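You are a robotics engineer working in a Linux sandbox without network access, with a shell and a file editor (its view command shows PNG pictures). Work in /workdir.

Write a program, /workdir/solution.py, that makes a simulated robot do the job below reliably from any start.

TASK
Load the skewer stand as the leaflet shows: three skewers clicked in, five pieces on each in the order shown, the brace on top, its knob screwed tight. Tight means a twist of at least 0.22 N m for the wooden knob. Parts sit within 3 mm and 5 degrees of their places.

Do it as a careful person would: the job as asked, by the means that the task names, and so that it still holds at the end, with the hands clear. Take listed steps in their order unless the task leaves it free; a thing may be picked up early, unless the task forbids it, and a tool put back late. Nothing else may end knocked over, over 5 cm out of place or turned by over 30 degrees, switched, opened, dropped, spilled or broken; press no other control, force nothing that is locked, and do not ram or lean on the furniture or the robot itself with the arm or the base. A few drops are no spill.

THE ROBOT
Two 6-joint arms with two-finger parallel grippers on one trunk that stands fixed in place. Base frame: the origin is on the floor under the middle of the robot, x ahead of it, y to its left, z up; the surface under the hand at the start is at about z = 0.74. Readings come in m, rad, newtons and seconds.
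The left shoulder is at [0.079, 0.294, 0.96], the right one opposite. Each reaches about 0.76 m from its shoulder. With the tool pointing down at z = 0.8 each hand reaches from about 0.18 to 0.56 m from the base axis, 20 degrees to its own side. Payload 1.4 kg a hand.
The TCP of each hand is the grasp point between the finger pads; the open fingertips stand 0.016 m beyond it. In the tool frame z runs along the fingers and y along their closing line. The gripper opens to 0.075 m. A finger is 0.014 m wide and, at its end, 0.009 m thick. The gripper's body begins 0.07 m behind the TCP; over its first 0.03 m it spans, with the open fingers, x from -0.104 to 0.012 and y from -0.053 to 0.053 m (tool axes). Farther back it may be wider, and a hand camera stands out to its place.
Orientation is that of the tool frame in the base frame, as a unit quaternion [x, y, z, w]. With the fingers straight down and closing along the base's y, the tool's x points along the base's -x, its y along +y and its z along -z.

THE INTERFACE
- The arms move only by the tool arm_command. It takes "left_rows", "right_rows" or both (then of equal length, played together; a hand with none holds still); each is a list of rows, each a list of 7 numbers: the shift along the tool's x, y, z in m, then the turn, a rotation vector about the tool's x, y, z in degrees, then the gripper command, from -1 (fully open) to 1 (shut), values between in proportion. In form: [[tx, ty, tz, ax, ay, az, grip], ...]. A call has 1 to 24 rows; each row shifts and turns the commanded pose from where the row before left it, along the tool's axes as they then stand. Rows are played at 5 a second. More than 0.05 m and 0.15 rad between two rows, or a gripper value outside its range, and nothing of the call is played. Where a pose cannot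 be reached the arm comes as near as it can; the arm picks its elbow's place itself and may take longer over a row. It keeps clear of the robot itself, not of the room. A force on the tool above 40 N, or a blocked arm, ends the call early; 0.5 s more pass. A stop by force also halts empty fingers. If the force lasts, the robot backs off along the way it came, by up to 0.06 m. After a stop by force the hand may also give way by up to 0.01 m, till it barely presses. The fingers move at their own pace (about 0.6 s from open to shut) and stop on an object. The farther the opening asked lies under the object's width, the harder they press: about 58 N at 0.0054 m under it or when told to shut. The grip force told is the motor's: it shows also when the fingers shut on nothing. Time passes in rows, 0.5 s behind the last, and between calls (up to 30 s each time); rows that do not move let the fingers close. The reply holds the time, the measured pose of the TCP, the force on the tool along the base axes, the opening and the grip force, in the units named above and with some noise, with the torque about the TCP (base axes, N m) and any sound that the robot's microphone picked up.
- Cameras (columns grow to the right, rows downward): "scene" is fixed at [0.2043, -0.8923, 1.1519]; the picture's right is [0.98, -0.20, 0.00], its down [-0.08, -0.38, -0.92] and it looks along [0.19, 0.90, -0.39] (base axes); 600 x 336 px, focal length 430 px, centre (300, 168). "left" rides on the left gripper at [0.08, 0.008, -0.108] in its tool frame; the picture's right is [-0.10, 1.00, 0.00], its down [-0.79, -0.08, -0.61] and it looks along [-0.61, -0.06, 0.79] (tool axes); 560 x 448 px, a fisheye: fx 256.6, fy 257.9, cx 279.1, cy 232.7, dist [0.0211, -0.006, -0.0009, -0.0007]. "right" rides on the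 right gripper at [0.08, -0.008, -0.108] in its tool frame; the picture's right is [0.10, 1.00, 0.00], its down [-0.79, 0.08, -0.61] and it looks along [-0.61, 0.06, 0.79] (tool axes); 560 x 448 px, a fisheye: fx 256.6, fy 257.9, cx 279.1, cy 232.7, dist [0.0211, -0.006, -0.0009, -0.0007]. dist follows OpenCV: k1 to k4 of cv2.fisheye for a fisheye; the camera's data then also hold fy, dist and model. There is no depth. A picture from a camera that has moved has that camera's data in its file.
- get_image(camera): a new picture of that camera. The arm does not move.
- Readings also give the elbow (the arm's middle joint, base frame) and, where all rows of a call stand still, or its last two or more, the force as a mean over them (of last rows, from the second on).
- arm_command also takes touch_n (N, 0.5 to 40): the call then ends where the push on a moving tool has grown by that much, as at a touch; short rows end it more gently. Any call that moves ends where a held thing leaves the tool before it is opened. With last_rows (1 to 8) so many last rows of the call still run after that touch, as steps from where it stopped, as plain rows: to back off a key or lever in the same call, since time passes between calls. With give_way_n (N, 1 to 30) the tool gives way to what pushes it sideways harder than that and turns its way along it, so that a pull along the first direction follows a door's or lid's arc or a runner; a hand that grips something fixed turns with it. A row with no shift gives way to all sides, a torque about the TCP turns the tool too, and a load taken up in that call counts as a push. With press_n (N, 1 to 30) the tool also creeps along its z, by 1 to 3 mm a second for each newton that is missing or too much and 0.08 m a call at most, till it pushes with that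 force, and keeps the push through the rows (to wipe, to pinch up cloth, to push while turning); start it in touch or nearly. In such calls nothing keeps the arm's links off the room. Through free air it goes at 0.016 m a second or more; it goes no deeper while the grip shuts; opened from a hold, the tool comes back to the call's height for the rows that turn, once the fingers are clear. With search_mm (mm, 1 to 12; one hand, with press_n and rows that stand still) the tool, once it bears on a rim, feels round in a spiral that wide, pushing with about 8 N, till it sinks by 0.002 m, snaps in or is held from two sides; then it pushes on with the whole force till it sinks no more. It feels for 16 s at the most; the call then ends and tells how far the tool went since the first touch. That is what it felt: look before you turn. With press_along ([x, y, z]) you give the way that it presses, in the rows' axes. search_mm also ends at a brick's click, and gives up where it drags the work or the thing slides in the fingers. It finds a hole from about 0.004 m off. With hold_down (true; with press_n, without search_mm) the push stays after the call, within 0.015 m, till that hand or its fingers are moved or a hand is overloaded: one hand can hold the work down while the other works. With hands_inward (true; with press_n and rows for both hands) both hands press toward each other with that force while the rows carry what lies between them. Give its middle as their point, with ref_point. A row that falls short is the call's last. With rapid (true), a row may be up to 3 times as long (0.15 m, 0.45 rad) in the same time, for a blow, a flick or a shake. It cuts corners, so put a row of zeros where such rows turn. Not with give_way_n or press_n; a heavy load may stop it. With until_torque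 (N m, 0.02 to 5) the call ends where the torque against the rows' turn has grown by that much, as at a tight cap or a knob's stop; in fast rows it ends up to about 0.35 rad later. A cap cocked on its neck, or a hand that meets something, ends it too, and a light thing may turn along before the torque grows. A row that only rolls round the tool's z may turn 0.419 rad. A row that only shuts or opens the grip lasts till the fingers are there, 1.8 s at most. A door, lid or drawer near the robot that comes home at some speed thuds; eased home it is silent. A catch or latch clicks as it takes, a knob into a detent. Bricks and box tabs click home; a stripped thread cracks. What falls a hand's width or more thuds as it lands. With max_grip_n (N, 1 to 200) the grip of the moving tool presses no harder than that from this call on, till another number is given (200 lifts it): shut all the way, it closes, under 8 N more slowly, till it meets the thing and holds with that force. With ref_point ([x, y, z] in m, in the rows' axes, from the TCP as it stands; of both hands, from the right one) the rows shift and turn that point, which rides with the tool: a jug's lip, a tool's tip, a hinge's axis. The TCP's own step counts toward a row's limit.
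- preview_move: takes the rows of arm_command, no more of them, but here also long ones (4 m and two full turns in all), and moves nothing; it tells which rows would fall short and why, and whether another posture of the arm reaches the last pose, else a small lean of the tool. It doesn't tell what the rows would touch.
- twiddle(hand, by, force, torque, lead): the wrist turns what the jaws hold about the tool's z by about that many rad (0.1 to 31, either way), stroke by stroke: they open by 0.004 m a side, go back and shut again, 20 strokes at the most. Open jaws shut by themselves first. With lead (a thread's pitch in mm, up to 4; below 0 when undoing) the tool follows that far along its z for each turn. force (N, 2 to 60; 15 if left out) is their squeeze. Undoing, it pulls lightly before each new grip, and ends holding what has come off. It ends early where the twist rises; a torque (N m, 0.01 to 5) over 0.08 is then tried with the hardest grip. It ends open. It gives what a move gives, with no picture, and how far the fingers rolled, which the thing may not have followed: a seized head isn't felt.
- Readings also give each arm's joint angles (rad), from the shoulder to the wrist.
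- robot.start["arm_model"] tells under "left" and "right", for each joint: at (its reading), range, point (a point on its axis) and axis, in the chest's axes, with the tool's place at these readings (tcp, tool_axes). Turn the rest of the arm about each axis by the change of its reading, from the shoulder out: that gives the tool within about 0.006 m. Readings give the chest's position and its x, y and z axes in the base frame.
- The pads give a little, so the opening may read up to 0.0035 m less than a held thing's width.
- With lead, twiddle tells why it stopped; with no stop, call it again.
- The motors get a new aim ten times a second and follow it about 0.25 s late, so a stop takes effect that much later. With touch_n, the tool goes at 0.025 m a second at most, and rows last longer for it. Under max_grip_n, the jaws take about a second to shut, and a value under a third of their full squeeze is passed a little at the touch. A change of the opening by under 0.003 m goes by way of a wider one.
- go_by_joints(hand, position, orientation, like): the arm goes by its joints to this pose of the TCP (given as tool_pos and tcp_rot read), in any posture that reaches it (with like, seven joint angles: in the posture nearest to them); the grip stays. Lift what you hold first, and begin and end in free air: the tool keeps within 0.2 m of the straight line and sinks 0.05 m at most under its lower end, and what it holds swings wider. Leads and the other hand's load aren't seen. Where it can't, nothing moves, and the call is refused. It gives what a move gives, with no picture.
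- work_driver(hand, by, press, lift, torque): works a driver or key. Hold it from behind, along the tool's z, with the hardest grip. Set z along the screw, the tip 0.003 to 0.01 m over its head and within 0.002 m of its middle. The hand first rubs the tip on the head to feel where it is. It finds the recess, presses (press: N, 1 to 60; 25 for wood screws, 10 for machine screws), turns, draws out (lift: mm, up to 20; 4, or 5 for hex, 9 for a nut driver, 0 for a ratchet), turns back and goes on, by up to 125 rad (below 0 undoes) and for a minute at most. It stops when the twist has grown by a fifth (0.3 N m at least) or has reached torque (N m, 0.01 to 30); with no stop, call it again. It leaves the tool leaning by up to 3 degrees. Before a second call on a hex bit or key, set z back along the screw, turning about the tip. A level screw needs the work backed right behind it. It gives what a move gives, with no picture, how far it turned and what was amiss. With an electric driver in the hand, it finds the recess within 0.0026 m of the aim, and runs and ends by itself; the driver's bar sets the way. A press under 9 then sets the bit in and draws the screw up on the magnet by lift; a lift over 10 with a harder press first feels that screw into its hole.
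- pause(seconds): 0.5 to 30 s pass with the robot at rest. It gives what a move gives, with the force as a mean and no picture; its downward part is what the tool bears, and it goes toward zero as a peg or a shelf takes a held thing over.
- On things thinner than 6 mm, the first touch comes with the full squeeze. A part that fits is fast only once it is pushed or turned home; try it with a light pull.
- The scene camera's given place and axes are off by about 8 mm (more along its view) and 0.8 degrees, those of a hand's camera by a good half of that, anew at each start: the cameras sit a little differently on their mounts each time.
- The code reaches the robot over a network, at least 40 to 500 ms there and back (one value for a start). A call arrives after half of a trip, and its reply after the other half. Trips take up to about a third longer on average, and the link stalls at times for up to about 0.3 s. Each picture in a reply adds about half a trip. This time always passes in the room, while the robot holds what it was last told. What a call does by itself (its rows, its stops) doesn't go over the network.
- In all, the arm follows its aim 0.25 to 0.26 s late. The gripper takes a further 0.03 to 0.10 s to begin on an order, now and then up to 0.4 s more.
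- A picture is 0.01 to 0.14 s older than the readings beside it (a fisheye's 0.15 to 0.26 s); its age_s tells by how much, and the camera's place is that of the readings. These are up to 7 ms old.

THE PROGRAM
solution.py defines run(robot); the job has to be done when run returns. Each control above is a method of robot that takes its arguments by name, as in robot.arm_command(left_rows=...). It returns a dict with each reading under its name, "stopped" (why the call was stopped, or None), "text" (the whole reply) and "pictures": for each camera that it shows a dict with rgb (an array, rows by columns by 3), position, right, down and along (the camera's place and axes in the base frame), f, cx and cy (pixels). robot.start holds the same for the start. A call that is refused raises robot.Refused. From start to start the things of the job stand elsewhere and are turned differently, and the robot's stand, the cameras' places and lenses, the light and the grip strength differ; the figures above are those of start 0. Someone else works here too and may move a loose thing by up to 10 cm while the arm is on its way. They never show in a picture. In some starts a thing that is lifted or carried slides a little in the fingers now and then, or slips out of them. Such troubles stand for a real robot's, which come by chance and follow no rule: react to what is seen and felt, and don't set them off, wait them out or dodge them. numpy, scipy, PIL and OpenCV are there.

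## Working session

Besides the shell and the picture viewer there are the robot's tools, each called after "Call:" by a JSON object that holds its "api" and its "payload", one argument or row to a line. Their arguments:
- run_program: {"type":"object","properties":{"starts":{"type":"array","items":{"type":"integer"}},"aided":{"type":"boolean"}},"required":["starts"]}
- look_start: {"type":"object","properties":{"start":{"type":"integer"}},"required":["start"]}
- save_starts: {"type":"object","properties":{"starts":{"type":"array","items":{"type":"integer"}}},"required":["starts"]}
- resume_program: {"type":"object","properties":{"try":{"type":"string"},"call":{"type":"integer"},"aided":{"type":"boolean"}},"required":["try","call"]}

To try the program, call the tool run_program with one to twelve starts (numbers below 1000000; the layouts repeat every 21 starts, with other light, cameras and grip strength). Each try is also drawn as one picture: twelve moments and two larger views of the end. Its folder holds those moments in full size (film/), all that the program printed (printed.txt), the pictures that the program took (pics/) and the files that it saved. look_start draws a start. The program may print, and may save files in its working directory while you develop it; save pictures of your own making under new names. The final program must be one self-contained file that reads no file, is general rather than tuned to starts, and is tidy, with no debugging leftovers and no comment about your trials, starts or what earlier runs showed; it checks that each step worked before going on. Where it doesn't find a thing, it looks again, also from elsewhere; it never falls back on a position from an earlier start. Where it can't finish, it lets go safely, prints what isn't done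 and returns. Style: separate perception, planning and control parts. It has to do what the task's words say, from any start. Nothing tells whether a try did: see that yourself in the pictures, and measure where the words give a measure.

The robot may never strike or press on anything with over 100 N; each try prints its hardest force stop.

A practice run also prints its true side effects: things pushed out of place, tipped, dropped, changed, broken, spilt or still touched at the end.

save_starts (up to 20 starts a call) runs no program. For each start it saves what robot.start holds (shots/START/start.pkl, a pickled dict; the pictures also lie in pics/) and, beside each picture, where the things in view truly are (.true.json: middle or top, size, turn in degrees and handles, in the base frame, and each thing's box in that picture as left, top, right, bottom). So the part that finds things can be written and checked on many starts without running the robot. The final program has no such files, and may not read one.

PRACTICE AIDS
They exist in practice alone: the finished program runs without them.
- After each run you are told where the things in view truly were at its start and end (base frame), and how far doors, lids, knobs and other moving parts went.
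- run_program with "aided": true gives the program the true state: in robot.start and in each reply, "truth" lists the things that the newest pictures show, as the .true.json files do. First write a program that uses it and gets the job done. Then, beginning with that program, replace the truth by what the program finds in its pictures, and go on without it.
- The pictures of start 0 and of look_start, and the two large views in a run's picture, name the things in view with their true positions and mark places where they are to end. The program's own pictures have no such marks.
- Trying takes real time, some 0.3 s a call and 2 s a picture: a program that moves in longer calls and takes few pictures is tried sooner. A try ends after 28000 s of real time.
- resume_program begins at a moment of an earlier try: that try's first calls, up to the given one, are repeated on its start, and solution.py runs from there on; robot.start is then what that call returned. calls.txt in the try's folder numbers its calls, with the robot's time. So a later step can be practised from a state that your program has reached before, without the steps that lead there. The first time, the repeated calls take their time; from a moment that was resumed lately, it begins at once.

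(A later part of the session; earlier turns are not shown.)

Call:
{"api": "run_program", "payload": {
  "starts": [300,301,302,303,304,305,308,309]
}}

```text
start 300: the program ran to its end; ended at 1031 s after 579 calls; force stops 0; side effects: none; picture: runs/040_start300/film.png
truly, at the start (base frame, m): skewer stand middle [0.415, -0.12, 0.831], turned -90.0 degrees; three-armed brace middle [0.333, -0.378, 0.773], turned -92.0 degrees; red onion piece middle [0.366, 0.085, 0.759], turned -91.0 degrees; red onion piece middle [0.656, 0.132, 0.749], turned -78.0 degrees; red onion piece middle [0.31, 0.294, 0.749], turned 93.0 degrees; pork cube middle [0.379, 0.247, 0.763], turned -65.0 degrees; pork cube middle [0.578, 0.071, 0.763], turned 146.0 degrees; pork cube middle [0.639, 0.203, 0.753], turned 40.0 degrees; pickle chunk middle [0.479, 0.119, 0.759], turned -18.0 degrees; pickle chunk middle [0.574, -0.014, 0.749], turned 22.0 degrees; pickle chunk middle [0.548, 0.218, 0.759], turned -2.0 degrees; smoked sausage chunk middle [0.467, 0.272, 0.751], turned 139.0 degrees; smoked sausage chunk middle [0.455, 0.021, 0.751], turned 71.0 degrees; smoked sausage chunk middle [0.508, 0.029, 0.751], turned -68.0 degrees; pineapple chunk middle [0.541, 0.292, 0.75], turned -72.0 degrees; pineapple chunk middle [0.58, 0.165, 0.76], turned 27.0 degrees
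truly, at the end (base frame, m): skewer stand middle [0.415, -0.12, 0.831], turned -90.0 degrees; three-armed brace middle [0.399, -0.12, 0.902], turned -89.0 degrees; red onion piece middle [0.446, -0.176, 0.779], turned -122.0 degrees; red onion piece middle [0.351, -0.119, 0.779], turned -61.0 degrees; red onion piece middle [0.447, -0.065, 0.779], turned -6.0 degrees; pork cube middle [0.448, -0.175, 0.802], turned -59.0 degrees; pork cube middle [0.351, -0.119, 0.802], turned 164.0 degrees; pork cube middle [0.448, -0.064, 0.802], turned 48.0 degrees; pickle chunk middle [0.35, -0.119, 0.825], turned -25.0 degrees; pickle chunk middle [0.448, -0.175, 0.825], turned 6.0 degrees; pickle chunk middle [0.447, -0.063, 0.825], turned -25.0 degrees; smoked sausage chunk middle [0.35, -0.119, 0.846], turned 145.0 degrees; smoked sausage chunk middle [0.447, -0.064, 0.846], turned 72.0 degrees; smoked sausage chunk middle [0.448, -0.174, 0.846], turned -130.0 degrees; pineapple chunk middle [0.351, -0.12, 0.867], turned -61.0 degrees; pineapple chunk middle [0.448, -0.064, 0.867], turned -46.0 degrees
.77', '0: 0.77', '59: 0.69', '19: 0.62']
    examine [-1.7  -4.59 -0.19] tilt 0 agree 0.77
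    at [-0.56  0.26  0.04] [-0.84  0.5   0.46] agree 0.77 short [4.82 0.7  2.9 ]
    gap 32.5 held [ 1.65 -0.35  5.1 ]
    in hand [-1.    0.3  -0.08] [-1.17 -1.33  1.43] agree 0.85
    stand [-0.18  3.17 -0.09] [0.22 0.18 0.44] agree 0.75
    miss [2.79 1.61] height 24.8 lean 2.0
      aim [1.65 2.6 ] twist 0.0 height 3.0
      aim [1.07 0.78] twist 0.0 height 3.5
      aim [-0.36 -0.77] twist 0.0 height 3.4
    in hand [-0.85  0.3  -0.39] [  0.02 -27.21   1.7 ] agree 0.87
    stand [0.64 2.   0.26] [0.18 0.08 0.45] agree 0.76
    miss [ 0.6  -1.91] height 3.3 lean 0.6
      aim [ 0.6  -1.91] twist 0.0 height 3.3
      aim [1.19 1.6 ] twist 0.0 height 3.5
      aim [-1.11 -0.09] twist 0.0 height 3.3
      aim [-0.52  0.62] twist 0.0 height 3.3
      aim [0.55 1.18] twist 0.0 height 3.9
      aim [0.34 1.07] twist 0.0 height 4.1
    dipped 5.9 off [-0.54 -0.14] F [ 0.1 -0.3 -1.1]
    thread: below mouth 5.9 then 5.6 [2.2 1.9 2.6]
    stand [ 1.12  0.47 -0.33] [ 0.19 -0.17  0.53] agree 0.80
    shows 0.9479437
    stand [-0.18  4.39  1.33] [ 0.25 -0.07  0.41] agree 0.52
[505] tighten right angle 3.49 tilt 0 [ 400.63 -119.15  945.33]
    stroke [ 401.73 -121.36  208.58] F [2.1 0.2 1.5] M [0.   0.04 0.06]
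    stroke [ 401.07 -120.8   203.86] F [2.1 0.1 0.4] M [0.05 0.03 0.03]
    stroke [ 400.92 -121.49  203.95] F [0.9 0.2 1.1] M [-0.1   0.34  0.07]
    stroke [ 401.17 -120.58  205.09] F [2.9 1.2 1.5] M [-0.09  0.33  0.04]
    stroke [ 400.79 -120.73  203.37] F [ 0.6 -1.1 -0.6] M [0.09 0.03 0.05]
    stroke [ 401.   -120.24  202.83] F [ 0.2 -0.4 -0.3] M [-0.04  0.08  0.03]
    stroke [ 401.6  -121.78  202.53] F [5.6 0.7 2.8] M [-0.27  0.75  0.05]
    stroke [ 401.59 -120.55  202.48] F [1.9 0.9 0.3] M [ 0.05 -0.09 -0.03]
    stroke [ 400.58 -119.66  201.22] F [3.7 1.8 1.6] M [-0.14  0.46  0.06]
    stroke [ 401.03 -120.64  200.07] F [2.4 1.  1.3] M [-0.15  0.42  0.02]
    > 568 stopped in row 13 (right hand): the torque grew by the amount asked; the commanded pose is now the measured on
    stroke [ 402.13 -121.6   199.51] F [1.8 2.1 2.7] M [-0.26 -0.34 -0.11]
      twist 0.15 [-0.1  -0.15  0.04] az 145.4
      twist 0.17 [-0.07 -0.13  0.06] az 145.3
      twist 0.33 [-0.08 -0.13  0.22] az 145.3
      twist 0.41 [-0.04 -0.07  0.3 ] az 145.0
      twist 0.43 [-0.02  0.03  0.32] az 144.8
      twist 0.57 [0.05 0.09 0.46] az 144.4
The stand is loaded and its knob is tight.

start 301: the program ran to its end; ended at 1060 s after 560 calls; force stops 0; side effects: none; picture: runs/040_start301/film.png
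truly, at the start (base frame, m): skewer stand middle [0.421, -0.121, 0.831], turned -90.0 degrees; three-armed brace middle [0.418, -0.525, 0.751], turned -10.0 degrees; red onion piece middle [0.247, 0.058, 0.749], turned 78.0 degrees; red onion piece middle [0.566, 0.167, 0.759], turned -105.0 degrees; red onion piece middle [0.535, 0.289, 0.749], turned -139.0 degrees; pork cube middle [0.473, 0.102, 0.763], turned -150.0 degrees; pork cube middle [0.573, 0.072, 0.763], turned -86.0 degrees; pork cube middle [0.504, 0.226, 0.763], turned -179.0 degrees; pickle chunk middle [0.516, 0.03, 0.754], turned 50.0 degrees; pickle chunk middle [0.245, 0.288, 0.749], turned 129.0 degrees; pickle chunk middle [0.344, 0.276, 0.749], turned 39.0 degrees; smoked sausage chunk middle [0.563, -0.159, 0.751], turned 86.0 degrees; smoked sausage chunk middle [0.301, 0.186, 0.761], turned 87.0 degrees; smoked sausage chunk middle [0.656, 0.13, 0.751], turned 11.0 degrees; pineapple chunk middle [0.451, 0.304, 0.75], turned -44.0 degrees; pineapple chunk middle [0.577, 0.003, 0.75], turned 44.0 degrees
truly, at the end (base frame, m): skewer stand middle [0.421, -0.121, 0.831], turned -90.0 degrees; three-armed brace middle [0.429, -0.135, 0.902], turned 30.0 degrees; red onion piece middle [0.453, -0.177, 0.779], turned -43.0 degrees; red onion piece middle [0.452, -0.066, 0.779], turned -120.0 degrees; red onion piece middle [0.356, -0.121, 0.779], turned -124.0 degrees; pork cube middle [0.453, -0.177, 0.802], turned -149.0 degrees; pork cube middle [0.454, -0.066, 0.802], turned -134.0 degrees; pork cube middle [0.356, -0.122, 0.802], turned 107.0 degrees; pickle chunk middle [0.454, -0.066, 0.825], turned 57.0 degrees; pickle chunk middle [0.455, -0.176, 0.825], turned 88.0 degrees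; pickle chunk middle [0.357, -0.121, 0.825], turned 40.0 degrees; smoked sausage chunk middle [0.453, -0.177, 0.846], turned 76.0 degrees; smoked sausage chunk middle [0.357, -0.123, 0.846], turned 37.0 degrees; smoked sausage chunk middle [0.453, -0.066, 0.846], turned 19.0 degrees; pineapple chunk middle [0.454, -0.176, 0.867], turned -43.0 degrees; pineapple chunk middle [0.454, -0.066, 0.867], turned 47.0 degrees
9.4  -271.03  767.03] to [ 438.06 -119.56  944.  ] cost 0.30 tilt 18 hold 18
    ways ['1: 0.83', '69: 0.62', '25: 0.60', '20: 0.42']
    examine [ 1.03 -1.53 -0.03] tilt 1 agree 0.83
    at [ 1.15  0.99 -0.91] [-0.26  0.21  0.88] agree 0.81 short [-0.17 -0.5   2.26]
    gap 32.0 held [-0.18 -0.5   2.26]
    in hand [ 0.19 -0.    0.23] [-0.27 -0.55  1.08] agree 0.88
    stand [-0.26  1.38 -0.16] [ 0.01  0.   -0.09] agree 0.66
    miss [1.74 2.38] height 21.8 lean 0.5
      aim [0.83 0.78] twist 0.0 height 7.1
    in hand [0.05 0.02 0.49] [-0.04 -0.82  1.5 ] agree 0.87
    stand [-0.36  1.48 -0.46] [ 0.08 -0.03 -0.26] agree 0.71
    miss [0.6 0.3] height 7.2 lean 0.2
      aim [0.6 0.3] twist 0.0 height 7.2
      aim [0.42 0.22] twist 0.0 height 6.9
    dipped 1.3 off [0.27 0.19] F [-1.6  0.7  1.2]
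    thread: below mouth 1.3 then 5.5 [-1.1 -0.7  0. ]
    stand [ 0.27 -2.68  0.81] [-0.38  0.04 -0.15] agree 0.72
    shows 0.9227578
    stand [-1.25  2.52 -0.13] [ 0.48  0.22 -0.43] agree 0.46
[469] tighten right angle 2.62 tilt 15 [ 437.6  -118.76  943.86]
    stroke [ 434.81 -115.33  204.5 ] F [-0.3 -0.6 -1.4] M [-0.14  0.15  0.05]
    stroke [ 435.81 -117.21  206.86] F [0.8 0.2 0.8] M [-0.46  0.52  0.02]
    stroke [ 436.06 -116.53  207.05] F [-1.6 -0.9 -0.1] M [-0.04 -0.05  0.05]
    stroke [ 436.13 -117.44  206.16] F [-0.7 -0.5 -0.2] M [-0.19  0.24  0.05]
    stroke [ 435.74 -116.6   205.64] F [-1.3 -1.8 -0.1] M [-0.09  0.03  0.03]
    stroke [ 436.3  -117.39  204.4 ] F [ 0.1  0.2 -0.2] M [-0.33  0.32  0.03]
    stroke [ 436.03 -116.8   205.61] F [-0.5 -2.1 -0.3] M [-0.05  0.02  0.04]
    stroke [ 436.39 -118.02  204.66] F [-1.5 -2.7  0. ] M [-0.09 -0.02  0.06]
    stroke [ 436.75 -118.09  203.72] F [-0.1 -0.7  0.7] M [-0.25  0.22  0.01]
    stroke [ 435.92 -116.6   205.16] F [ 0.6 -0.9  0.9] M [-0.3   0.29  0.06]
    stroke [ 436.09 -116.9   202.09] F [0.6 0.  0.5] M [-0.3   0.3   0.03]
    stroke [ 435.93 -116.91  203.19] F [-0.8 -1.1  0.8] M [-0.06 -0.01  0.04]
    stroke [ 436.09 -117.37  200.  ] F [-0.3 -1.4  0.7] M [-0.32  0.38  0.  ]
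    > 551 stopped in row 10 (right hand): the torque grew by the amount asked; the commanded pose is now the measured on
    stroke [ 435.92 -118.41  201.58] F [-1.  -0.3  1.8] M [ 0.24 -0.15 -0.08]
      twist 0.13 [ 0.36 -0.29  0.05] az 58.5
      twist 0.16 [ 0.19 -0.15  0.08] az 58.5
      twist 0.27 [ 0.4  -0.22  0.19] az 58.2
      twist 0.42 [ 0.12 -0.1   0.34] az 58.0
The stand is loaded and its knob is tight.

start 302: the program ran to its end; ended at 1112 s after 606 calls; force stops 0; side effects: none; picture: runs/040_start302/film.png
truly, at the start (base frame, m): skewer stand middle [0.415, -0.12, 0.831], turned -90.0 degrees; three-armed brace middle [0.391, -0.486, 0.757], turned 3.0 degrees; red onion piece middle [0.627, 0.195, 0.749], turned -19.0 degrees; red onion piece middle [0.573, -0.056, 0.749], turned 137.0 degrees; red onion piece middle [0.304, 0.149, 0.759], turned -78.0 degrees; pork cube middle [0.37, 0.207, 0.763], turned -139.0 degrees; pork cube middle [0.578, 0.275, 0.753], turned 25.0 degrees; pork cube middle [0.54, 0.024, 0.753], turned -58.0 degrees; pickle chunk middle [0.451, 0.269, 0.754], turned 113.0 degrees; pickle chunk middle [0.429, 0.152, 0.759], turned -85.0 degrees; pickle chunk middle [0.38, 0.278, 0.749], turned 140.0 degrees; smoked sausage chunk middle [0.462, 0.053, 0.761], turned -78.0 degrees; smoked sausage chunk middle [0.308, 0.294, 0.751], turned -43.0 degrees; smoked sausage chunk middle [0.6, 0.134, 0.758], turned 148.0 degrees; pineapple chunk middle [0.299, 0.234, 0.76], turned -38.0 degrees; pineapple chunk middle [0.304, 0.085, 0.76], turned -101.0 degrees
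truly, at the end (base frame, m): skewer stand middle [0.415, -0.12, 0.831], turned -90.0 degrees; three-armed brace middle [0.423, -0.134, 0.902], turned 31.0 degrees; red onion piece middle [0.351, -0.119, 0.779], turned -86.0 degrees; red onion piece middle [0.448, -0.175, 0.779], turned 111.0 degrees; red onion piece middle [0.446, -0.064, 0.779], turned -100.0 degrees; pork cube middle [0.448, -0.176, 0.802], turned -91.0 degrees; pork cube middle [0.352, -0.121, 0.802], turned 60.0 degrees; pork cube middle [0.448, -0.065, 0.802], turned -31.0 degrees; pickle chunk middle [0.447, -0.066, 0.825], turned 23.0 degrees; pickle chunk middle [0.448, -0.175, 0.825], turned -100.0 degrees; pickle chunk middle [0.351, -0.12, 0.825], turned 130.0 degrees; smoked sausage chunk middle [0.447, -0.176, 0.846], turned -81.0 degrees; smoked sausage chunk middle [0.35, -0.119, 0.846], turned -174.0 degrees; smoked sausage chunk middle [0.447, -0.064, 0.846], turned 123.0 degrees; pineapple chunk middle [0.447, -0.064, 0.867], turned -134.0 degrees; pineapple chunk middle [0.446, -0.176, 0.867], turned -166.0 degrees
d 18
    ways ['14: 0.58', '3: 0.80', '38: 0.75', '70: 0.60']
    examine [-3.44 -5.22 -1.92] tilt 3 agree 0.80
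Setback with the knob: it lies otherwise than it seemed
[510 871s] knob right [ 499.95 -267.81  767.  ] to [ 407.56 -126.61  944.  ] cost 1.22 tilt 18 hold 18
    ways ['1: 0.83', '64: 0.50', '175: 0.25', '149: 0.53']
    examine [-0.04 -1.04  0.  ] tilt 1 agree 0.83
    at [-0.46  0.9   0.37] [-0.96 -0.38 -0.63] agree 0.78 short [-3.21 -1.17 -2.05]
    gap 33.2 held [-0.92 -1.65 -1.73]
    in hand [-1.11  0.3   0.37] [ 0.32 11.14 -0.17] agree 0.81
    stand [-0.43  3.04  1.71] [ 0.1  -0.14  0.47] agree 0.78
    miss [0.95 0.58] height 18.9 lean 0.7
      aim [0.8  0.44] twist 0.0 height 7.6
    in hand [-0.73  0.28 -0.21] [ 0.03 -0.3   0.64] agree 0.80
    stand [-1.81  2.99  0.29] [0.07 0.11 0.48] agree 0.75
    miss [0.39 1.37] height 9.5 lean 0.7
      aim [0.39 1.37] twist 0.0 height 9.5
      aim [-0.34  0.35] twist 0.0 height 10.1
    dipped 3.0 off [ 0.08 -0.47] F [-0.1  0.9 -0.1]
    thread: below mouth 3.0 then 4.7 [-0.8 -0.2 -2.2]
    stand [3.39 1.95 2.  ] [ 0.71 -0.69  0.59] agree 0.67
    shows 0.7693806
    stand [-0.08  0.87  2.39] [ 0.08 -0.21  0.19] agree 0.52
[532] tighten right angle 3.32 tilt 0 [ 406.74 -126.02  946.39]
    stroke [ 406.7  -124.39  210.9 ] F [1.3 0.8 1.2] M [-0.13  0.08  0.03]
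    stroke [ 407.67 -126.52  203.23] F [0.9 1.1 0.3] M [ 0.02 -0.06  0.07]
    stroke [ 407.03 -124.62  202.71] F [ 2.3  0.8 -0.4] M [0.08 0.02 0.04]
    stroke [ 406.92 -124.97  202.8 ] F [ 0.8  1.  -1. ] M [ 0.07 -0.1   0.05]
    stroke [ 407.23 -125.72  203.11] F [ 2.   1.4 -0.2] M [ 0.09 -0.11  0.06]
    stroke [ 407.4  -124.84  203.58] F [ 1.9  0.9 -0.1] M [-0.03  0.06  0.07]
    stroke [ 407.28 -125.25  202.04] F [-2.2  0.4 -1.1] M [ 0.26 -0.62  0.01]
    stroke [ 407.25 -125.44  200.99] F [-1.2  0.1  0. ] M [ 0.18 -0.49  0.  ]
    stroke [ 406.54 -123.51  201.63] F [1.3 1.1 0. ] M [ 0.06 -0.09  0.07]
    stroke [ 407.23 -125.38  198.93] F [0.6 0.7 0.2] M [0.01 0.03 0.04]
    > 596 stopped in row 14 (right hand): the torque grew by the amount asked; the commanded pose is now the measured on
    stroke [ 405.76 -123.69  198.42] F [-1.4  0.2  0.4] M [-0.14  0.27 -0.11]
      twist 0.06 [-0.08  0.18 -0.05] az 27.3
      twist 0.18 [-0.07  0.12  0.07] az 27.1
      twist 0.23 [-0.08  0.18  0.12] az 27.0
      twist 0.40 [-0.05  0.18  0.29] az 26.8
      twist 0.47 [-0.15  0.36  0.36] az 26.6
The stand is loaded and its knob is tight.

start 303: the program ran to its end; ended at 1256 s after 661 calls; force stops 0; side effects: none; picture: runs/040_start303/film.png
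truly, at the start (base frame, m): skewer stand middle [0.465, -0.07, 0.831], turned -90.0 degrees; three-armed brace middle [0.419, -0.378, 0.773], turned -80.0 degrees; red onion piece middle [0.47, 0.363, 0.749], turned -130.0 degrees; red onion piece middle [0.632, 0.327, 0.749], turned 4.0 degrees; red onion piece middle [0.354, 0.199, 0.759], turned -78.0 degrees; pork cube middle [0.512, 0.27, 0.763], turned 69.0 degrees; pork cube middle [0.679, 0.258, 0.753], turned 150.0 degrees; pork cube middle [0.625, -0.014, 0.753], turned -56.0 degrees; pickle chunk middle [0.387, 0.336, 0.749], turned -121.0 degrees; pickle chunk middle [0.567, 0.255, 0.759], turned 26.0 degrees; pickle chunk middle [0.311, 0.282, 0.756], turned -12.0 degrees; smoked sausage chunk middle [0.487, 0.195, 0.761], turned -140.0 degrees; smoked sausage chunk middle [0.417, 0.264, 0.761], turned -82.0 degrees; smoked sausage chunk middle [0.32, 0.351, 0.751], turned 57.0 degrees; pineapple chunk middle [0.548, 0.334, 0.75], turned 108.0 degrees; pineapple chunk middle [0.609, 0.136, 0.76], turned 106.0 degrees
truly, at the end (base frame, m): skewer stand middle [0.465, -0.07, 0.831], turned -90.0 degrees; three-armed brace middle [0.448, -0.07, 0.902], turned -90.0 degrees; red onion piece middle [0.401, -0.071, 0.779], turned -159.0 degrees; red onion piece middle [0.498, -0.014, 0.779], turned -75.0 degrees; red onion piece middle [0.497, -0.126, 0.779], turned -104.0 degrees; pork cube middle [0.402, -0.069, 0.802], turned 73.0 degrees; pork cube middle [0.498, -0.014, 0.802], turned 151.0 degrees; pork cube middle [0.496, -0.126, 0.802], turned -87.0 degrees; pickle chunk middle [0.498, -0.015, 0.825], turned -112.0 degrees; pickle chunk middle [0.402, -0.069, 0.825], turned -54.0 degrees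; pickle chunk middle [0.496, -0.126, 0.825], turned -88.0 degrees; smoked sausage chunk middle [0.496, -0.125, 0.846], turned -167.0 degrees; smoked sausage chunk middle [0.498, -0.014, 0.846], turned -115.0 degrees; smoked sausage chunk middle [0.402, -0.07, 0.846], turned -22.0 degrees; pineapple chunk middle [0.402, -0.069, 0.867], turned 42.0 degrees; pineapple chunk middle [0.498, -0.014, 0.867], turned 60.0 degrees
ist 0.0 height 14.0
    in hand [-1.41  0.62  0.66] [-0.77 -0.69 -2.24] agree 0.80
    stand [-0.19  2.94  2.66] [ 0.35  0.04 -0.1 ] agree 0.57
    miss [ 0.89 -0.01] height 12.9 lean 0.1
      aim [ 0.89 -0.01] twist 0.0 height 12.9
      aim [-4.66 -1.43] twist 0.0 height 11.0
      aim [-1.95 -0.69] twist 0.0 height 10.7
      aim [1.65 1.48] twist 0.0 height 9.8
      aim [-1.35 -0.14] twist 0.0 height 10.6
      aim [-0.32 -0.09] twist 0.0 height 10.7
    dipped 1.4 off [0.27 1.15] F [ 0.2  0.3 -1. ]
    thread: below mouth 1.4 then 5.0 [-0.1 -2.3 -2. ]
    stand [ 2.87 -0.56  3.27] [-0.02 -0.5   0.52] agree 0.60
    shows 0.85054237
    stand [-0.07  1.04  2.01] [ 0.31  0.11 -0.26] agree 0.58
[587] tighten right angle 2.44 tilt 15 [463.11 -73.72 946.01]
    stroke [459.63 -70.44 211.19] F [-2.6 -3.5  1.1] M [ 0.25 -0.22  0.05]
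    stroke [458.88 -69.95 201.91] F [-4.7 -3.  -3.4] M [ 0.57 -0.44  0.05]
    stroke [459.44 -69.93 205.99] F [-4.  -3.5 -3. ] M [ 0.55 -0.45  0.07]
    stroke [458.63 -70.26 207.71] F [-1.  -0.1  1. ] M [-0.23  0.27  0.06]
    stroke [459.63 -70.6  206.74] F [-2.7 -1.2 -0.5] M [ 0.31 -0.18  0.02]
    stroke [459.55 -71.07 206.28] F [-1.9 -1.3  0.2] M [ 0.12 -0.11  0.04]
    stroke [458.28 -69.93 204.57] F [-2.  -0.9  0.8] M [ 0.06 -0.01  0.1 ]
    stroke [459.22 -70.47 202.79] F [-4.7 -2.5  0.3] M [ 0.27 -0.24  0.06]
    stroke [457.62 -70.5  204.2 ] F [-2.2 -0.9 -0.5] M [ 0.19 -0.1   0.07]
    stroke [457.82 -69.57 202.3 ] F [-1.  -0.8 -1.7] M [0.06 0.01 0.03]
    stroke [458.17 -70.78 205.49] F [-2.1 -1.   0.2] M [0.01 0.03 0.05]
    stroke [457.39 -69.72 201.19] F [-1.9 -0.9  0.1] M [ 0.38 -0.22  0.06]
    stroke [457.7  -69.6  202.76] F [-2.9 -0.5 -0.2] M [ 0.13 -0.04 -0.02]
    stroke [456.55 -69.4  202.86] F [-3.3 -0.7  0.3] M [ 0.24 -0.15  0.01]
    > 646 stopped in row 20 (right hand): the torque grew by the amount asked; the commanded pose is now the measured on
    stroke [453.33 -70.43 201.8 ] F [1.2 1.5 3.2] M [ 0.04 -0.03 -0.08]
      twist 0.18 [ 0.1  -0.02  0.1 ] az 69.2
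      twist 0.20 [ 0.03 -0.03  0.12] az 69.2
      twist 0.31 [-0.01  0.04  0.23] az 68.8
      twist 0.37 [-0.04  0.05  0.29] az 67.9
      twist 0.34 [-0.03  0.    0.26] az 67.2
      twist 0.37 [-0.05  0.04  0.29] az 66.2
      twist 0.36 [-0.04  0.02  0.28] az 65.3
      twist 0.40 [-0.06  0.03  0.32] az 64.4
      twist 0.38 [-0.06  0.04  0.3 ] az 63.7
      twist 0.43 [-0.07  0.02  0.35] az 62.6
The stand is loaded and its knob is tight.

start 304: the program ran to its end; ended at 1006 s after 612 calls; force stops 0; side effects: none; picture: runs/040_start304/film.png
truly, at the start (base frame, m): skewer stand middle [0.415, -0.12, 0.831], turned -90.0 degrees; three-armed brace middle [0.357, -0.509, 0.753], turned -180.0 degrees; red onion piece middle [0.435, 0.084, 0.759], turned 97.0 degrees; red onion piece middle [0.296, 0.273, 0.749], turned 13.0 degrees; red onion piece middle [0.546, 0.272, 0.754], turned -10.0 degrees; pork cube middle [0.612, 0.197, 0.753], turned 15.0 degrees; pork cube middle [0.494, 0.22, 0.763], turned 105.0 degrees; pork cube middle [0.572, -0.062, 0.753], turned 171.0 degrees; pickle chunk middle [0.546, 0.159, 0.759], turned -132.0 degrees; pickle chunk middle [0.41, 0.214, 0.759], turned -20.0 degrees; pickle chunk middle [0.522, 0.084, 0.759], turned -106.0 degrees; smoked sausage chunk middle [0.482, 0.278, 0.751], turned 32.0 degrees; smoked sausage chunk middle [0.349, 0.289, 0.751], turned 0.0 degrees; smoked sausage chunk middle [0.602, 0.304, 0.751], turned 179.0 degrees; pineapple chunk middle [0.409, 0.271, 0.755], turned -13.0 degrees; pineapple chunk middle [0.458, 0.025, 0.75], turned -79.0 degrees
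truly, at the end (base frame, m): skewer stand middle [0.415, -0.12, 0.831], turned -90.0 degrees; three-armed brace middle [0.4, -0.12, 0.902], turned -90.0 degrees; red onion piece middle [0.351, -0.12, 0.779], turned 54.0 degrees; red onion piece middle [0.447, -0.175, 0.779], turned -33.0 degrees; red onion piece middle [0.448, -0.064, 0.779], turned -139.0 degrees; pork cube middle [0.448, -0.064, 0.802], turned -32.0 degrees; pork cube middle [0.352, -0.121, 0.802], turned 16.0 degrees; pork cube middle [0.447, -0.177, 0.802], turned 132.0 degrees; pickle chunk middle [0.448, -0.065, 0.825], turned -148.0 degrees; pickle chunk middle [0.351, -0.119, 0.825], turned -30.0 degrees; pickle chunk middle [0.446, -0.176, 0.825], turned -113.0 degrees; smoked sausage chunk middle [0.35, -0.119, 0.846], turned 28.0 degrees; smoked sausage chunk middle [0.446, -0.174, 0.846], turned -14.0 degrees; smoked sausage chunk middle [0.448, -0.065, 0.846], turned 126.0 degrees; pineapple chunk middle [0.35, -0.119, 0.867], turned -152.0 degrees; pineapple chunk middle [0.448, -0.176, 0.867], turned -46.0 degrees
   777.06] to [ 417.17 -114.74  944.  ] cost 0.21 tilt 18 hold 18
    ways ['1: 0.83', '67: 0.48', '1: 0.68', '30: 0.51']
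    examine [-2.27 -2.   -0.06] tilt 1 agree 0.83
    at [2.05 2.43 0.94] [-0.78  0.22  0.58] agree 0.77 short [-2.24  1.02 -0.41]
    gap 32.9 held [ 0.35  0.98 -1.18]
    in hand [ 0.65  0.43 -0.02] [-0.36 11.56 -1.64] agree 0.94
    stand [-0.23  3.92  0.27] [0.24 0.16 0.54] agree 0.74
    miss [3.36 3.56] height 20.0 lean 0.7
      aim [1.74 2.01] twist 0.0 height 8.2
      aim [-2.03 -0.12] twist 0.0 height 8.7
      aim [0.22 0.36] twist 0.0 height 8.0
    in hand [0.21 0.44 0.67] [-0.43 -0.99 -0.5 ] agree 0.90
    stand [ 0.24  2.72 -0.16] [0.18 0.31 0.4 ] agree 0.81
    miss [ 0.75 -1.47] height 7.9 lean 1.1
      aim [ 0.75 -1.47] twist 0.0 height 7.9
      aim [0.16 0.53] twist 0.0 height 8.0
    dipped 2.5 off [ 0.12 -0.85] F [-0.6 -0.3  0.1]
    thread: below mouth 2.5 then 4.5 [-2.2 -3.1  0.2]
    stand [ 0.51 -1.41  1.49] [-0.11 -0.    0.41] agree 0.73
    shows 0.7605906
    stand [-0.16  2.26  1.74] [0.54 0.03 0.09] agree 0.54
[536] tighten right angle 3.49 tilt 5 [ 417.1  -114.4   945.73]
    stroke [ 416.35 -114.3   208.16] F [2.8 1.8 0.5] M [-0.12  0.25  0.05]
    stroke [ 416.1  -113.68  204.95] F [2.1 0.5 1.8] M [-0.01  0.06  0.01]
    stroke [ 416.38 -113.42  204.58] F [4.1 1.4 0.7] M [-0.12  0.36  0.03]
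    stroke [ 415.87 -113.22  202.89] F [ 2.1  1.7 -0.6] M [-0.03  0.02  0.05]
    stroke [ 416.17 -113.6   201.92] F [ 1.3  1.2 -1. ] M [ 0.05 -0.11  0.06]
    stroke [ 415.9  -113.36  201.38] F [-0.3  0.7  0. ] M [-0.01  0.14  0.04]
    stroke [ 416.82 -114.24  200.33] F [-1.4  0.1 -1.8] M [ 0.24 -0.63  0.03]
    stroke [ 416.68 -114.28  199.38] F [1.7 1.8 0.4] M [-0.1   0.26  0.07]
    stroke [ 416.59 -114.35  200.01] F [1.8 0.1 1.4] M [-0.03  0.19  0.05]
    stroke [ 416.04 -113.54  199.16] F [0.9 1.2 0.6] M [ 0.14 -0.22  0.05]
    > 599 stopped in row 12 (right hand): the torque grew by the amount asked; the commanded pose is now the measured on
    stroke [ 416.74 -116.96  198.61] F [-1.2  0.9 -0.3] M [-0.13 -0.13 -0.05]
      twist 0.16 [-0.09 -0.08  0.11] az 150.8
      twist 0.20 [-0.02 -0.1   0.15] az 150.7
      twist 0.29 [-0.04  0.    0.24] az 150.4
      twist 0.30 [0.14 0.26 0.25] az 149.9
      twist 0.36 [0.14 0.33 0.31] az 149.1
      twist 0.37 [0.09 0.21 0.32] az 148.3
      twist 0.36 [0.02 0.12 0.31] az 147.5
      twist 0.42 [0.11 0.22 0.37] az 146.7
The stand is loaded and its knob is tight.

start 305: the program ran to its end; ended at 1289 s after 656 calls; force stops 0; side effects: none; picture: runs/040_start305/film.png
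truly, at the start (base frame, m): skewer stand middle [0.415, -0.12, 0.831], turned -90.0 degrees; three-armed brace middle [0.355, -0.412, 0.773], turned -86.0 degrees; red onion piece middle [0.327, 0.206, 0.759], turned -94.0 degrees; red onion piece middle [0.34, 0.297, 0.749], turned 28.0 degrees; red onion piece middle [0.487, 0.071, 0.759], turned -157.0 degrees; pork cube middle [0.555, 0.311, 0.753], turned -125.0 degrees; pork cube middle [0.51, 0.215, 0.763], turned -104.0 degrees; pork cube middle [0.557, -0.106, 0.753], turned 75.0 degrees; pickle chunk middle [0.243, 0.277, 0.749], turned -87.0 degrees; pickle chunk middle [0.426, 0.294, 0.749], turned -68.0 degrees; pickle chunk middle [0.558, 0.023, 0.755], turned 1.0 degrees; smoked sausage chunk middle [0.569, 0.155, 0.761], turned -128.0 degrees; smoked sausage chunk middle [0.435, 0.155, 0.761], turned -111.0 degrees; smoked sausage chunk middle [0.642, 0.197, 0.751], turned -21.0 degrees; pineapple chunk middle [0.245, 0.115, 0.75], turned 74.0 degrees; pineapple chunk middle [0.304, 0.085, 0.76], turned -101.0 degrees
truly, at the end (base frame, m): skewer stand middle [0.415, -0.12, 0.831], turned -90.0 degrees; three-armed brace middle [0.399, -0.12, 0.902], turned -90.0 degrees; red onion piece middle [0.447, -0.176, 0.779], turned -67.0 degrees; red onion piece middle [0.447, -0.064, 0.779], turned -48.0 degrees; red onion piece middle [0.351, -0.12, 0.779], turned 176.0 degrees; pork cube middle [0.447, -0.064, 0.802], turned -126.0 degrees; pork cube middle [0.351, -0.119, 0.802], turned -166.0 degrees; pork cube middle [0.448, -0.175, 0.802], turned 30.0 degrees; pickle chunk middle [0.446, -0.065, 0.825], turned -70.0 degrees; pickle chunk middle [0.351, -0.119, 0.825], turned -102.0 degrees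; pickle chunk middle [0.446, -0.175, 0.825], turned 162.0 degrees; smoked sausage chunk middle [0.446, -0.065, 0.846], turned -160.0 degrees; smoked sausage chunk middle [0.448, -0.174, 0.846], turned -132.0 degrees; smoked sausage chunk middle [0.352, -0.12, 0.846], turned -87.0 degrees; pineapple chunk middle [0.35, -0.12, 0.867], turned -134.0 degrees; pineapple chunk middle [0.447, -0.176, 0.867], turned -165.0 degrees
 tilt 25 hold 25
    ways ['1: 0.88', '71: 0.36', '1: 0.88', '39: 0.40']
    examine [-3.14 -4.17  0.17] tilt 1 agree 0.88
    at [1.5  1.1  0.11] [-0.42  0.04  0.86] agree 0.87 short [-0.44  0.61  1.71]
    gap 33.1 held [-0.47  0.58  1.72]
    in hand [ 1.38  0.16 -0.19] [ 0.54 12.37 -2.15] agree 0.84
    stand [-1.15  3.85  1.13] [ 0.16 -0.03  0.32] agree 0.66
    miss [1.52 6.86] height 21.6 lean 0.6
      aim [ 0.7  -1.26] twist 0.0 height 9.7
      aim [1.07 1.63] twist 0.0 height 9.2
      aim [0.07 0.7 ] twist 0.0 height 9.7
    in hand [ 1.47  0.14 -0.33] [  1.07 -25.5    3.24] agree 0.85
    stand [-0.41  3.87  1.08] [ 0.15 -0.04  0.29] agree 0.72
    miss [0.8  0.95] height 9.8 lean 0.7
      aim [0.8  0.95] twist 0.0 height 9.8
      aim [ 0.51 -0.31] twist 0.0 height 10.0
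    dipped 5.1 off [-0.95 -1.04] F [-1.4  0.2 -1.2]
    thread: below mouth 5.1 then 4.8 [-1.5 -1.2 -2.2]
    stand [-0.68  0.34  1.76] [0.26 0.39 0.01] agree 0.68
    shows 0.80328727
    stand [1.63 3.68 1.45] [ 0.71 -0.33 -0.18] agree 0.53
[579] tighten right angle 3.49 tilt 5 [ 403.34 -124.87  945.43]
    stroke [ 402.93 -124.99  206.74] F [ 1.8  1.1 -0.1] M [0.01 0.07 0.08]
    stroke [ 403.1  -125.29  205.38] F [2.2 0.2 0.2] M [0.  0.  0.1]
    stroke [ 402.78 -124.14  204.11] F [ 1.5  1.6 -0.3] M [-0.05  0.13  0.09]
    stroke [ 402.75 -125.92  202.92] F [ 0.7  0.8 -0.3] M [-0.01  0.13  0.06]
    stroke [ 402.02 -124.16  201.44] F [ 0.  -0.4 -1.6] M [ 0.13 -0.35  0.04]
    stroke [ 403.01 -124.97  201.45] F [2.7 0.9 0.4] M [-0.06  0.15  0.06]
    stroke [ 402.86 -124.66  201.58] F [2.4 1.3 1.3] M [-0.21  0.46  0.07]
    stroke [ 402.95 -124.44  201.19] F [ 2.   0.5 -0.4] M [ 0.05 -0.04  0.02]
    stroke [ 402.54 -125.45  197.65] F [4.5 1.9 0.5] M [-0.17  0.46  0.03]
    stroke [ 402.63 -124.56  198.69] F [ 1.2  0.4 -0.7] M [ 0.19 -0.31  0.01]
    > 642 stopped in row 12 (right hand): the torque grew by the amount asked; the commanded pose is now the measured on
    stroke [ 402.82 -126.04  196.48] F [-0.3  0.   2.1] M [-0.12 -0.18 -0.05]
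      twist 0.13 [-0.03 -0.09  0.08] az 153.4
      twist 0.17 [-0.04 -0.13  0.12] az 153.1
      twist 0.24 [0.05 0.1  0.19] az 152.8
      twist 0.27 [-0.01  0.06  0.22] az 152.3
      twist 0.29 [0.06 0.25 0.24] az 151.5
      twist 0.35 [0.06 0.27 0.3 ] az 150.8
      twist 0.31 [0.09 0.24 0.26] az 149.7
      twist 0.37 [0.13 0.21 0.32] az 149.0
      twist 0.40 [0.06 0.21 0.35] az 148.0
The stand is loaded and its knob is tight.

start 308: the program ran to its end; ended at 1227 s after 633 calls; force stops 0; side effects: none; picture: runs/040_start308/film.png
truly, at the start (base frame, m): skewer stand middle [0.427, -0.112, 0.831], turned -90.0 degrees; three-armed brace middle [0.376, -0.421, 0.773], turned -84.0 degrees; red onion piece middle [0.296, 0.292, 0.749], turned 52.0 degrees; red onion piece middle [0.637, 0.266, 0.749], turned -24.0 degrees; red onion piece middle [0.416, 0.298, 0.749], turned 90.0 degrees; pork cube middle [0.431, 0.11, 0.763], turned 3.0 degrees; pork cube middle [0.551, 0.074, 0.763], turned -158.0 degrees; pork cube middle [0.243, 0.024, 0.753], turned 5.0 degrees; pickle chunk middle [0.431, 0.226, 0.759], turned -129.0 degrees; pickle chunk middle [0.501, 0.302, 0.749], turned 96.0 degrees; pickle chunk middle [0.368, 0.233, 0.759], turned 52.0 degrees; smoked sausage chunk middle [0.615, 0.182, 0.751], turned -56.0 degrees; smoked sausage chunk middle [0.644, 0.124, 0.751], turned -99.0 degrees; smoked sausage chunk middle [0.566, -0.03, 0.751], turned 99.0 degrees; pineapple chunk middle [0.478, 0.057, 0.76], turned 92.0 degrees; pineapple chunk middle [0.351, 0.307, 0.75], turned -83.0 degrees
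truly, at the end (base frame, m): skewer stand middle [0.427, -0.112, 0.831], turned -90.0 degrees; three-armed brace middle [0.41, -0.112, 0.902], turned -89.0 degrees; red onion piece middle [0.458, -0.167, 0.779], turned 21.0 degrees; red onion piece middle [0.362, -0.112, 0.779], turned -58.0 degrees; red onion piece middle [0.459, -0.057, 0.779], turned 65.0 degrees; pork cube middle [0.46, -0.166, 0.802], turned 42.0 degrees; pork cube middle [0.459, -0.058, 0.802], turned 136.0 degrees; pork cube middle [0.362, -0.113, 0.802], turned 134.0 degrees; pickle chunk middle [0.362, -0.112, 0.825], turned 166.0 degrees; pickle chunk middle [0.459, -0.057, 0.825], turned 41.0 degrees; pickle chunk middle [0.458, -0.168, 0.825], turned 12.0 degrees; smoked sausage chunk middle [0.362, -0.112, 0.846], turned -133.0 degrees; smoked sausage chunk middle [0.458, -0.056, 0.846], turned -112.0 degrees; smoked sausage chunk middle [0.458, -0.167, 0.846], turned 60.0 degrees; pineapple chunk middle [0.46, -0.167, 0.867], turned 112.0 degrees; pineapple chunk middle [0.363, -0.112, 0.867], turned -150.0 degrees
3.37 1.58] [ 0.06 -0.43 -0.12] agree 0.68
    miss [-0.7   4.17] height 9.9 lean 1.3
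      aim [-0.7   4.17] twist 0.0 height 9.9
      aim [-1.21 -0.19] twist 0.0 height 10.9
      aim [ 1.49 -0.13] twist 0.0 height 10.2
      aim [-0.93  0.25] twist 0.0 height 10.5
      aim [ 1.56 -0.31] twist 0.0 height 10.3
      aim [-0.67 -0.3 ] twist 0.0 height 10.6
    in hand [-0.66  0.33  0.01] [  1.66 -26.65  -3.99] agree 0.85
    stand [0.85 1.96 1.41] [ 0.03 -0.41 -0.2 ] agree 0.68
    miss [ 0.83 -2.53] height 10.7 lean 1.6
      aim [ 0.83 -2.53] twist 0.0 height 10.7
      aim [ 0.08 -0.53] twist 0.0 height 10.4
    in hand [-0.76  0.28  0.19] [ 1.59 10.9   6.23] agree 0.88
    stand [0.77 1.87 1.52] [ 0.08 -0.35 -0.18] agree 0.71
    miss [-0.05 -0.98] height 10.2 lean 1.2
      aim [-0.05 -0.98] twist 0.0 height 10.2
      aim [-0.76  0.5 ] twist 0.0 height 10.0
      aim [ 0.37 -0.58] twist 0.0 height 10.0
      aim [0.   0.16] twist 0.0 height 10.0
    dipped 1.8 off [0.51 0.96] F [-0.6 -0.5  0.5]
    thread: below mouth 1.8 then 6.1 [-0.9 -1.  -2.7]
    stand [-1.32  1.14  0.94] [0.59 0.13 0.25] agree 0.68
    shows 0.7198256
    stand [-1.3   3.19  1.28] [ 0.29 -0.35  0.  ] agree 0.51
[559] tighten right angle 3.32 tilt 5 [ 430.41 -109.08  945.27]
    stroke [ 431.26 -109.93  204.5 ] F [1.9 0.6 0.3] M [0.04 0.11 0.05]
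    stroke [ 431.46 -110.67  203.84] F [ 3.2  1.3 -0.4] M [-0.16  0.45  0.04]
    stroke [ 431.61 -110.24  203.57] F [ 1.8 -0.3  1.3] M [0.03 0.03 0.04]
    stroke [ 431.48 -111.6   202.69] F [1.6 0.6 0.4] M [-0.07  0.18  0.07]
    stroke [ 431.21 -109.93  199.68] F [-0.1  0.2 -1.4] M [ 0.19 -0.33  0.02]
    stroke [ 431.37 -110.04  199.86] F [1.7 1.8 0.2] M [0.02 0.05 0.08]
    stroke [ 430.52 -110.34  198.84] F [ 2.6  1.5 -0.9] M [-0.15  0.4   0.06]
    stroke [ 431.25 -110.4   199.25] F [ 2.3  0.  -0.3] M [-0.05  0.11  0.05]
    stroke [ 431.42 -109.95  199.37] F [ 2.2  0.9 -1.1] M [-0.05  0.07  0.02]
    stroke [ 430.77 -110.21  198.63] F [ 0.2 -0.2  0.3] M [ 0.14 -0.27  0.1 ]
    > 623 stopped in row 12 (right hand): the torque grew by the amount asked; the commanded pose is now the measured on
    stroke [ 431.66 -110.7   196.01] F [ 0.8  0.8 -0.4] M [-0.35  0.37 -0.09]
      twist 0.08 [-0.13  0.18 -0.01] az 35.1
      twist 0.24 [-0.1   0.2   0.15] az 35.0
      twist 0.34 [-0.14  0.19  0.25] az 35.0
      twist 0.42 [-0.28  0.4   0.33] az 34.6
      twist 0.46 [0.02 0.02 0.37] az 33.9
The stand is loaded and its knob is tight.

start 309: the program ran to its end; ended at 1053 s after 527 calls; force stops 0; side effects: none; picture: runs/040_start309/film.png
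truly, at the start (base frame, m): skewer stand middle [0.415, -0.12, 0.831], turned -90.0 degrees; three-armed brace middle [0.362, -0.565, 0.75], turned -9.0 degrees; red onion piece middle [0.451, 0.027, 0.749], turned 142.0 degrees; red onion piece middle [0.444, 0.184, 0.759], turned 172.0 degrees; red onion piece middle [0.3, 0.306, 0.749], turned -120.0 degrees; pork cube middle [0.412, 0.281, 0.755], turned -23.0 degrees; pork cube middle [0.565, -0.182, 0.753], turned -126.0 degrees; pork cube middle [0.653, 0.137, 0.753], turned -9.0 degrees; pickle chunk middle [0.631, 0.238, 0.749], turned 51.0 degrees; pickle chunk middle [0.53, 0.224, 0.759], turned 93.0 degrees; pickle chunk middle [0.573, 0.05, 0.759], turned -150.0 degrees; smoked sausage chunk middle [0.572, -0.129, 0.751], turned -179.0 degrees; smoked sausage chunk middle [0.512, 0.028, 0.756], turned 101.0 degrees; smoked sausage chunk middle [0.326, 0.246, 0.761], turned -125.0 degrees; pineapple chunk middle [0.249, 0.202, 0.75], turned -60.0 degrees; pineapple chunk middle [0.511, 0.311, 0.75], turned 57.0 degrees
truly, at the end (base frame, m): skewer stand middle [0.415, -0.12, 0.831], turned -90.0 degrees; three-armed brace middle [0.423, -0.134, 0.902], turned 31.0 degrees; red onion piece middle [0.351, -0.119, 0.779], turned -138.0 degrees; red onion piece middle [0.447, -0.175, 0.779], turned 150.0 degrees; red onion piece middle [0.446, -0.064, 0.779], turned -89.0 degrees; pork cube middle [0.448, -0.064, 0.802], turned -16.0 degrees; pork cube middle [0.446, -0.175, 0.802], turned -148.0 degrees; pork cube middle [0.352, -0.12, 0.802], turned -45.0 degrees; pickle chunk middle [0.447, -0.065, 0.825], turned 20.0 degrees; pickle chunk middle [0.351, -0.12, 0.825], turned 26.0 degrees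; pickle chunk middle [0.446, -0.176, 0.825], turned 175.0 degrees; smoked sausage chunk middle [0.447, -0.176, 0.846], turned 156.0 degrees; smoked sausage chunk middle [0.351, -0.121, 0.846], turned 129.0 degrees; smoked sausage chunk middle [0.448, -0.065, 0.846], turned -104.0 degrees; pineapple chunk middle [0.447, -0.174, 0.867], turned -166.0 degrees; pineapple chunk middle [0.352, -0.119, 0.867], turned 30.0 degrees
lowered 28.5 of 31.5 off [0.61 0.75] F [ 1.1 -0.3  2.2] gap 27.0
    stand [-0.39  0.82  1.27] [0.09 0.03 0.29] agree 0.78
    shows [ 1.17  0.12 -1.93] [-0.42 -0.48  0.09] agree 0.61
[432 797s] knob right [ 548.32 -244.57  766.89] to [ 403.48 -114.82  944.  ] cost 0.17 tilt 18 hold 18
    ways ['1: 0.89', '66: 0.67', '1: 0.88', '32: 0.52']
    examine [-0.35 -3.04  0.11] tilt 1 agree 0.89
    at [-0.87  3.58  1.11] [-0.26 -0.64  0.84] agree 0.72 short [-1.24  1.95 -0.21]
    gap 33.8 held [ 1.61  0.63 -1.82]
    in hand [-1.05 -0.04  0.3 ] [0.18 0.56 0.47] agree 0.86
    stand [-0.97  4.13  0.54] [ 0.61 -0.07  0.51] agree 0.72
    miss [3.16 3.  ] height 19.5 lean 1.0
      aim [-0.56 -0.41] twist 0.0 height 9.9
    in hand [-1.27 -0.02  0.65] [0.12 0.14 0.15] agree 0.87
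    stand [0.5  2.62 0.17] [ 0.56 -0.15  0.33] agree 0.69
    miss [ 0.49 -2.24] height 10.1 lean 0.6
      aim [ 0.49 -2.24] twist 0.0 height 10.1
      aim [0.33 0.18] twist 0.0 height 9.3
    dipped 1.4 off [0.39 0.48] F [-1.5 -0.9 -0.7]
    thread: below mouth 1.4 then 5.4 [-1.8  0.  -0.8]
    stand [-3.65 -0.81  1.06] [-0.16  0.29  0.39] agree 0.66
    shows 0.9416167
    stand [0.34 5.7  1.15] [ 1.17 -0.12  0.3 ] agree 0.53
[454] tighten right angle 3.49 tilt 0 [ 403.4  -113.3   945.11]
    stroke [ 403.42 -113.19  208.61] F [3.2 1.5 0.8] M [-0.21  0.43  0.08]
    stroke [ 404.03 -113.71  205.66] F [3.4 0.9 1.7] M [-0.15  0.46  0.04]
    stroke [ 403.48 -113.25  204.41] F [1.9 2.  0.1] M [ 0.01 -0.08  0.01]
    stroke [ 403.84 -113.77  203.7 ] F [1.6 1.4 0.3] M [-0.15  0.42  0.06]
    stroke [ 404.03 -113.33  201.74] F [2.2 0.4 0. ] M [-0.02  0.16  0.03]
    stroke [ 403.62 -112.78  201.1 ] F [3.  0.8 0.2] M [-0.11  0.15  0.07]
    stroke [ 404.22 -113.62  200.34] F [3.7 1.4 0.5] M [-0.16  0.45  0.05]
    stroke [ 404.12 -113.3   200.93] F [2.4 0.7 0. ] M [-0.04  0.13  0.04]
    stroke [ 403.91 -113.45  199.46] F [0.8 0.2 0.6] M [ 0.08 -0.22  0.03]
    stroke [ 403.61 -113.5   198.67] F [2.1 1.4 1.4] M [-0.05  0.17  0.05]
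    > 517 stopped in row 14 (right hand): the torque grew by the amount asked; the commanded pose is now the measured on
    stroke [ 403.76 -115.54  198.85] F [-0.1  2.2  1. ] M [-0.21 -0.4  -0.08]
      twist 0.09 [-0.14 -0.21  0.01] az 141.0
      twist 0.15 [-0.08 -0.11  0.07] az 140.9
      twist 0.25 [-0.03 -0.06  0.17] az 140.8
      twist 0.32 [-0.06 -0.06  0.24] az 140.6
      twist 0.43 [0.05 0.07 0.35] az 140.4
The stand is loaded and its knob is tight.
```

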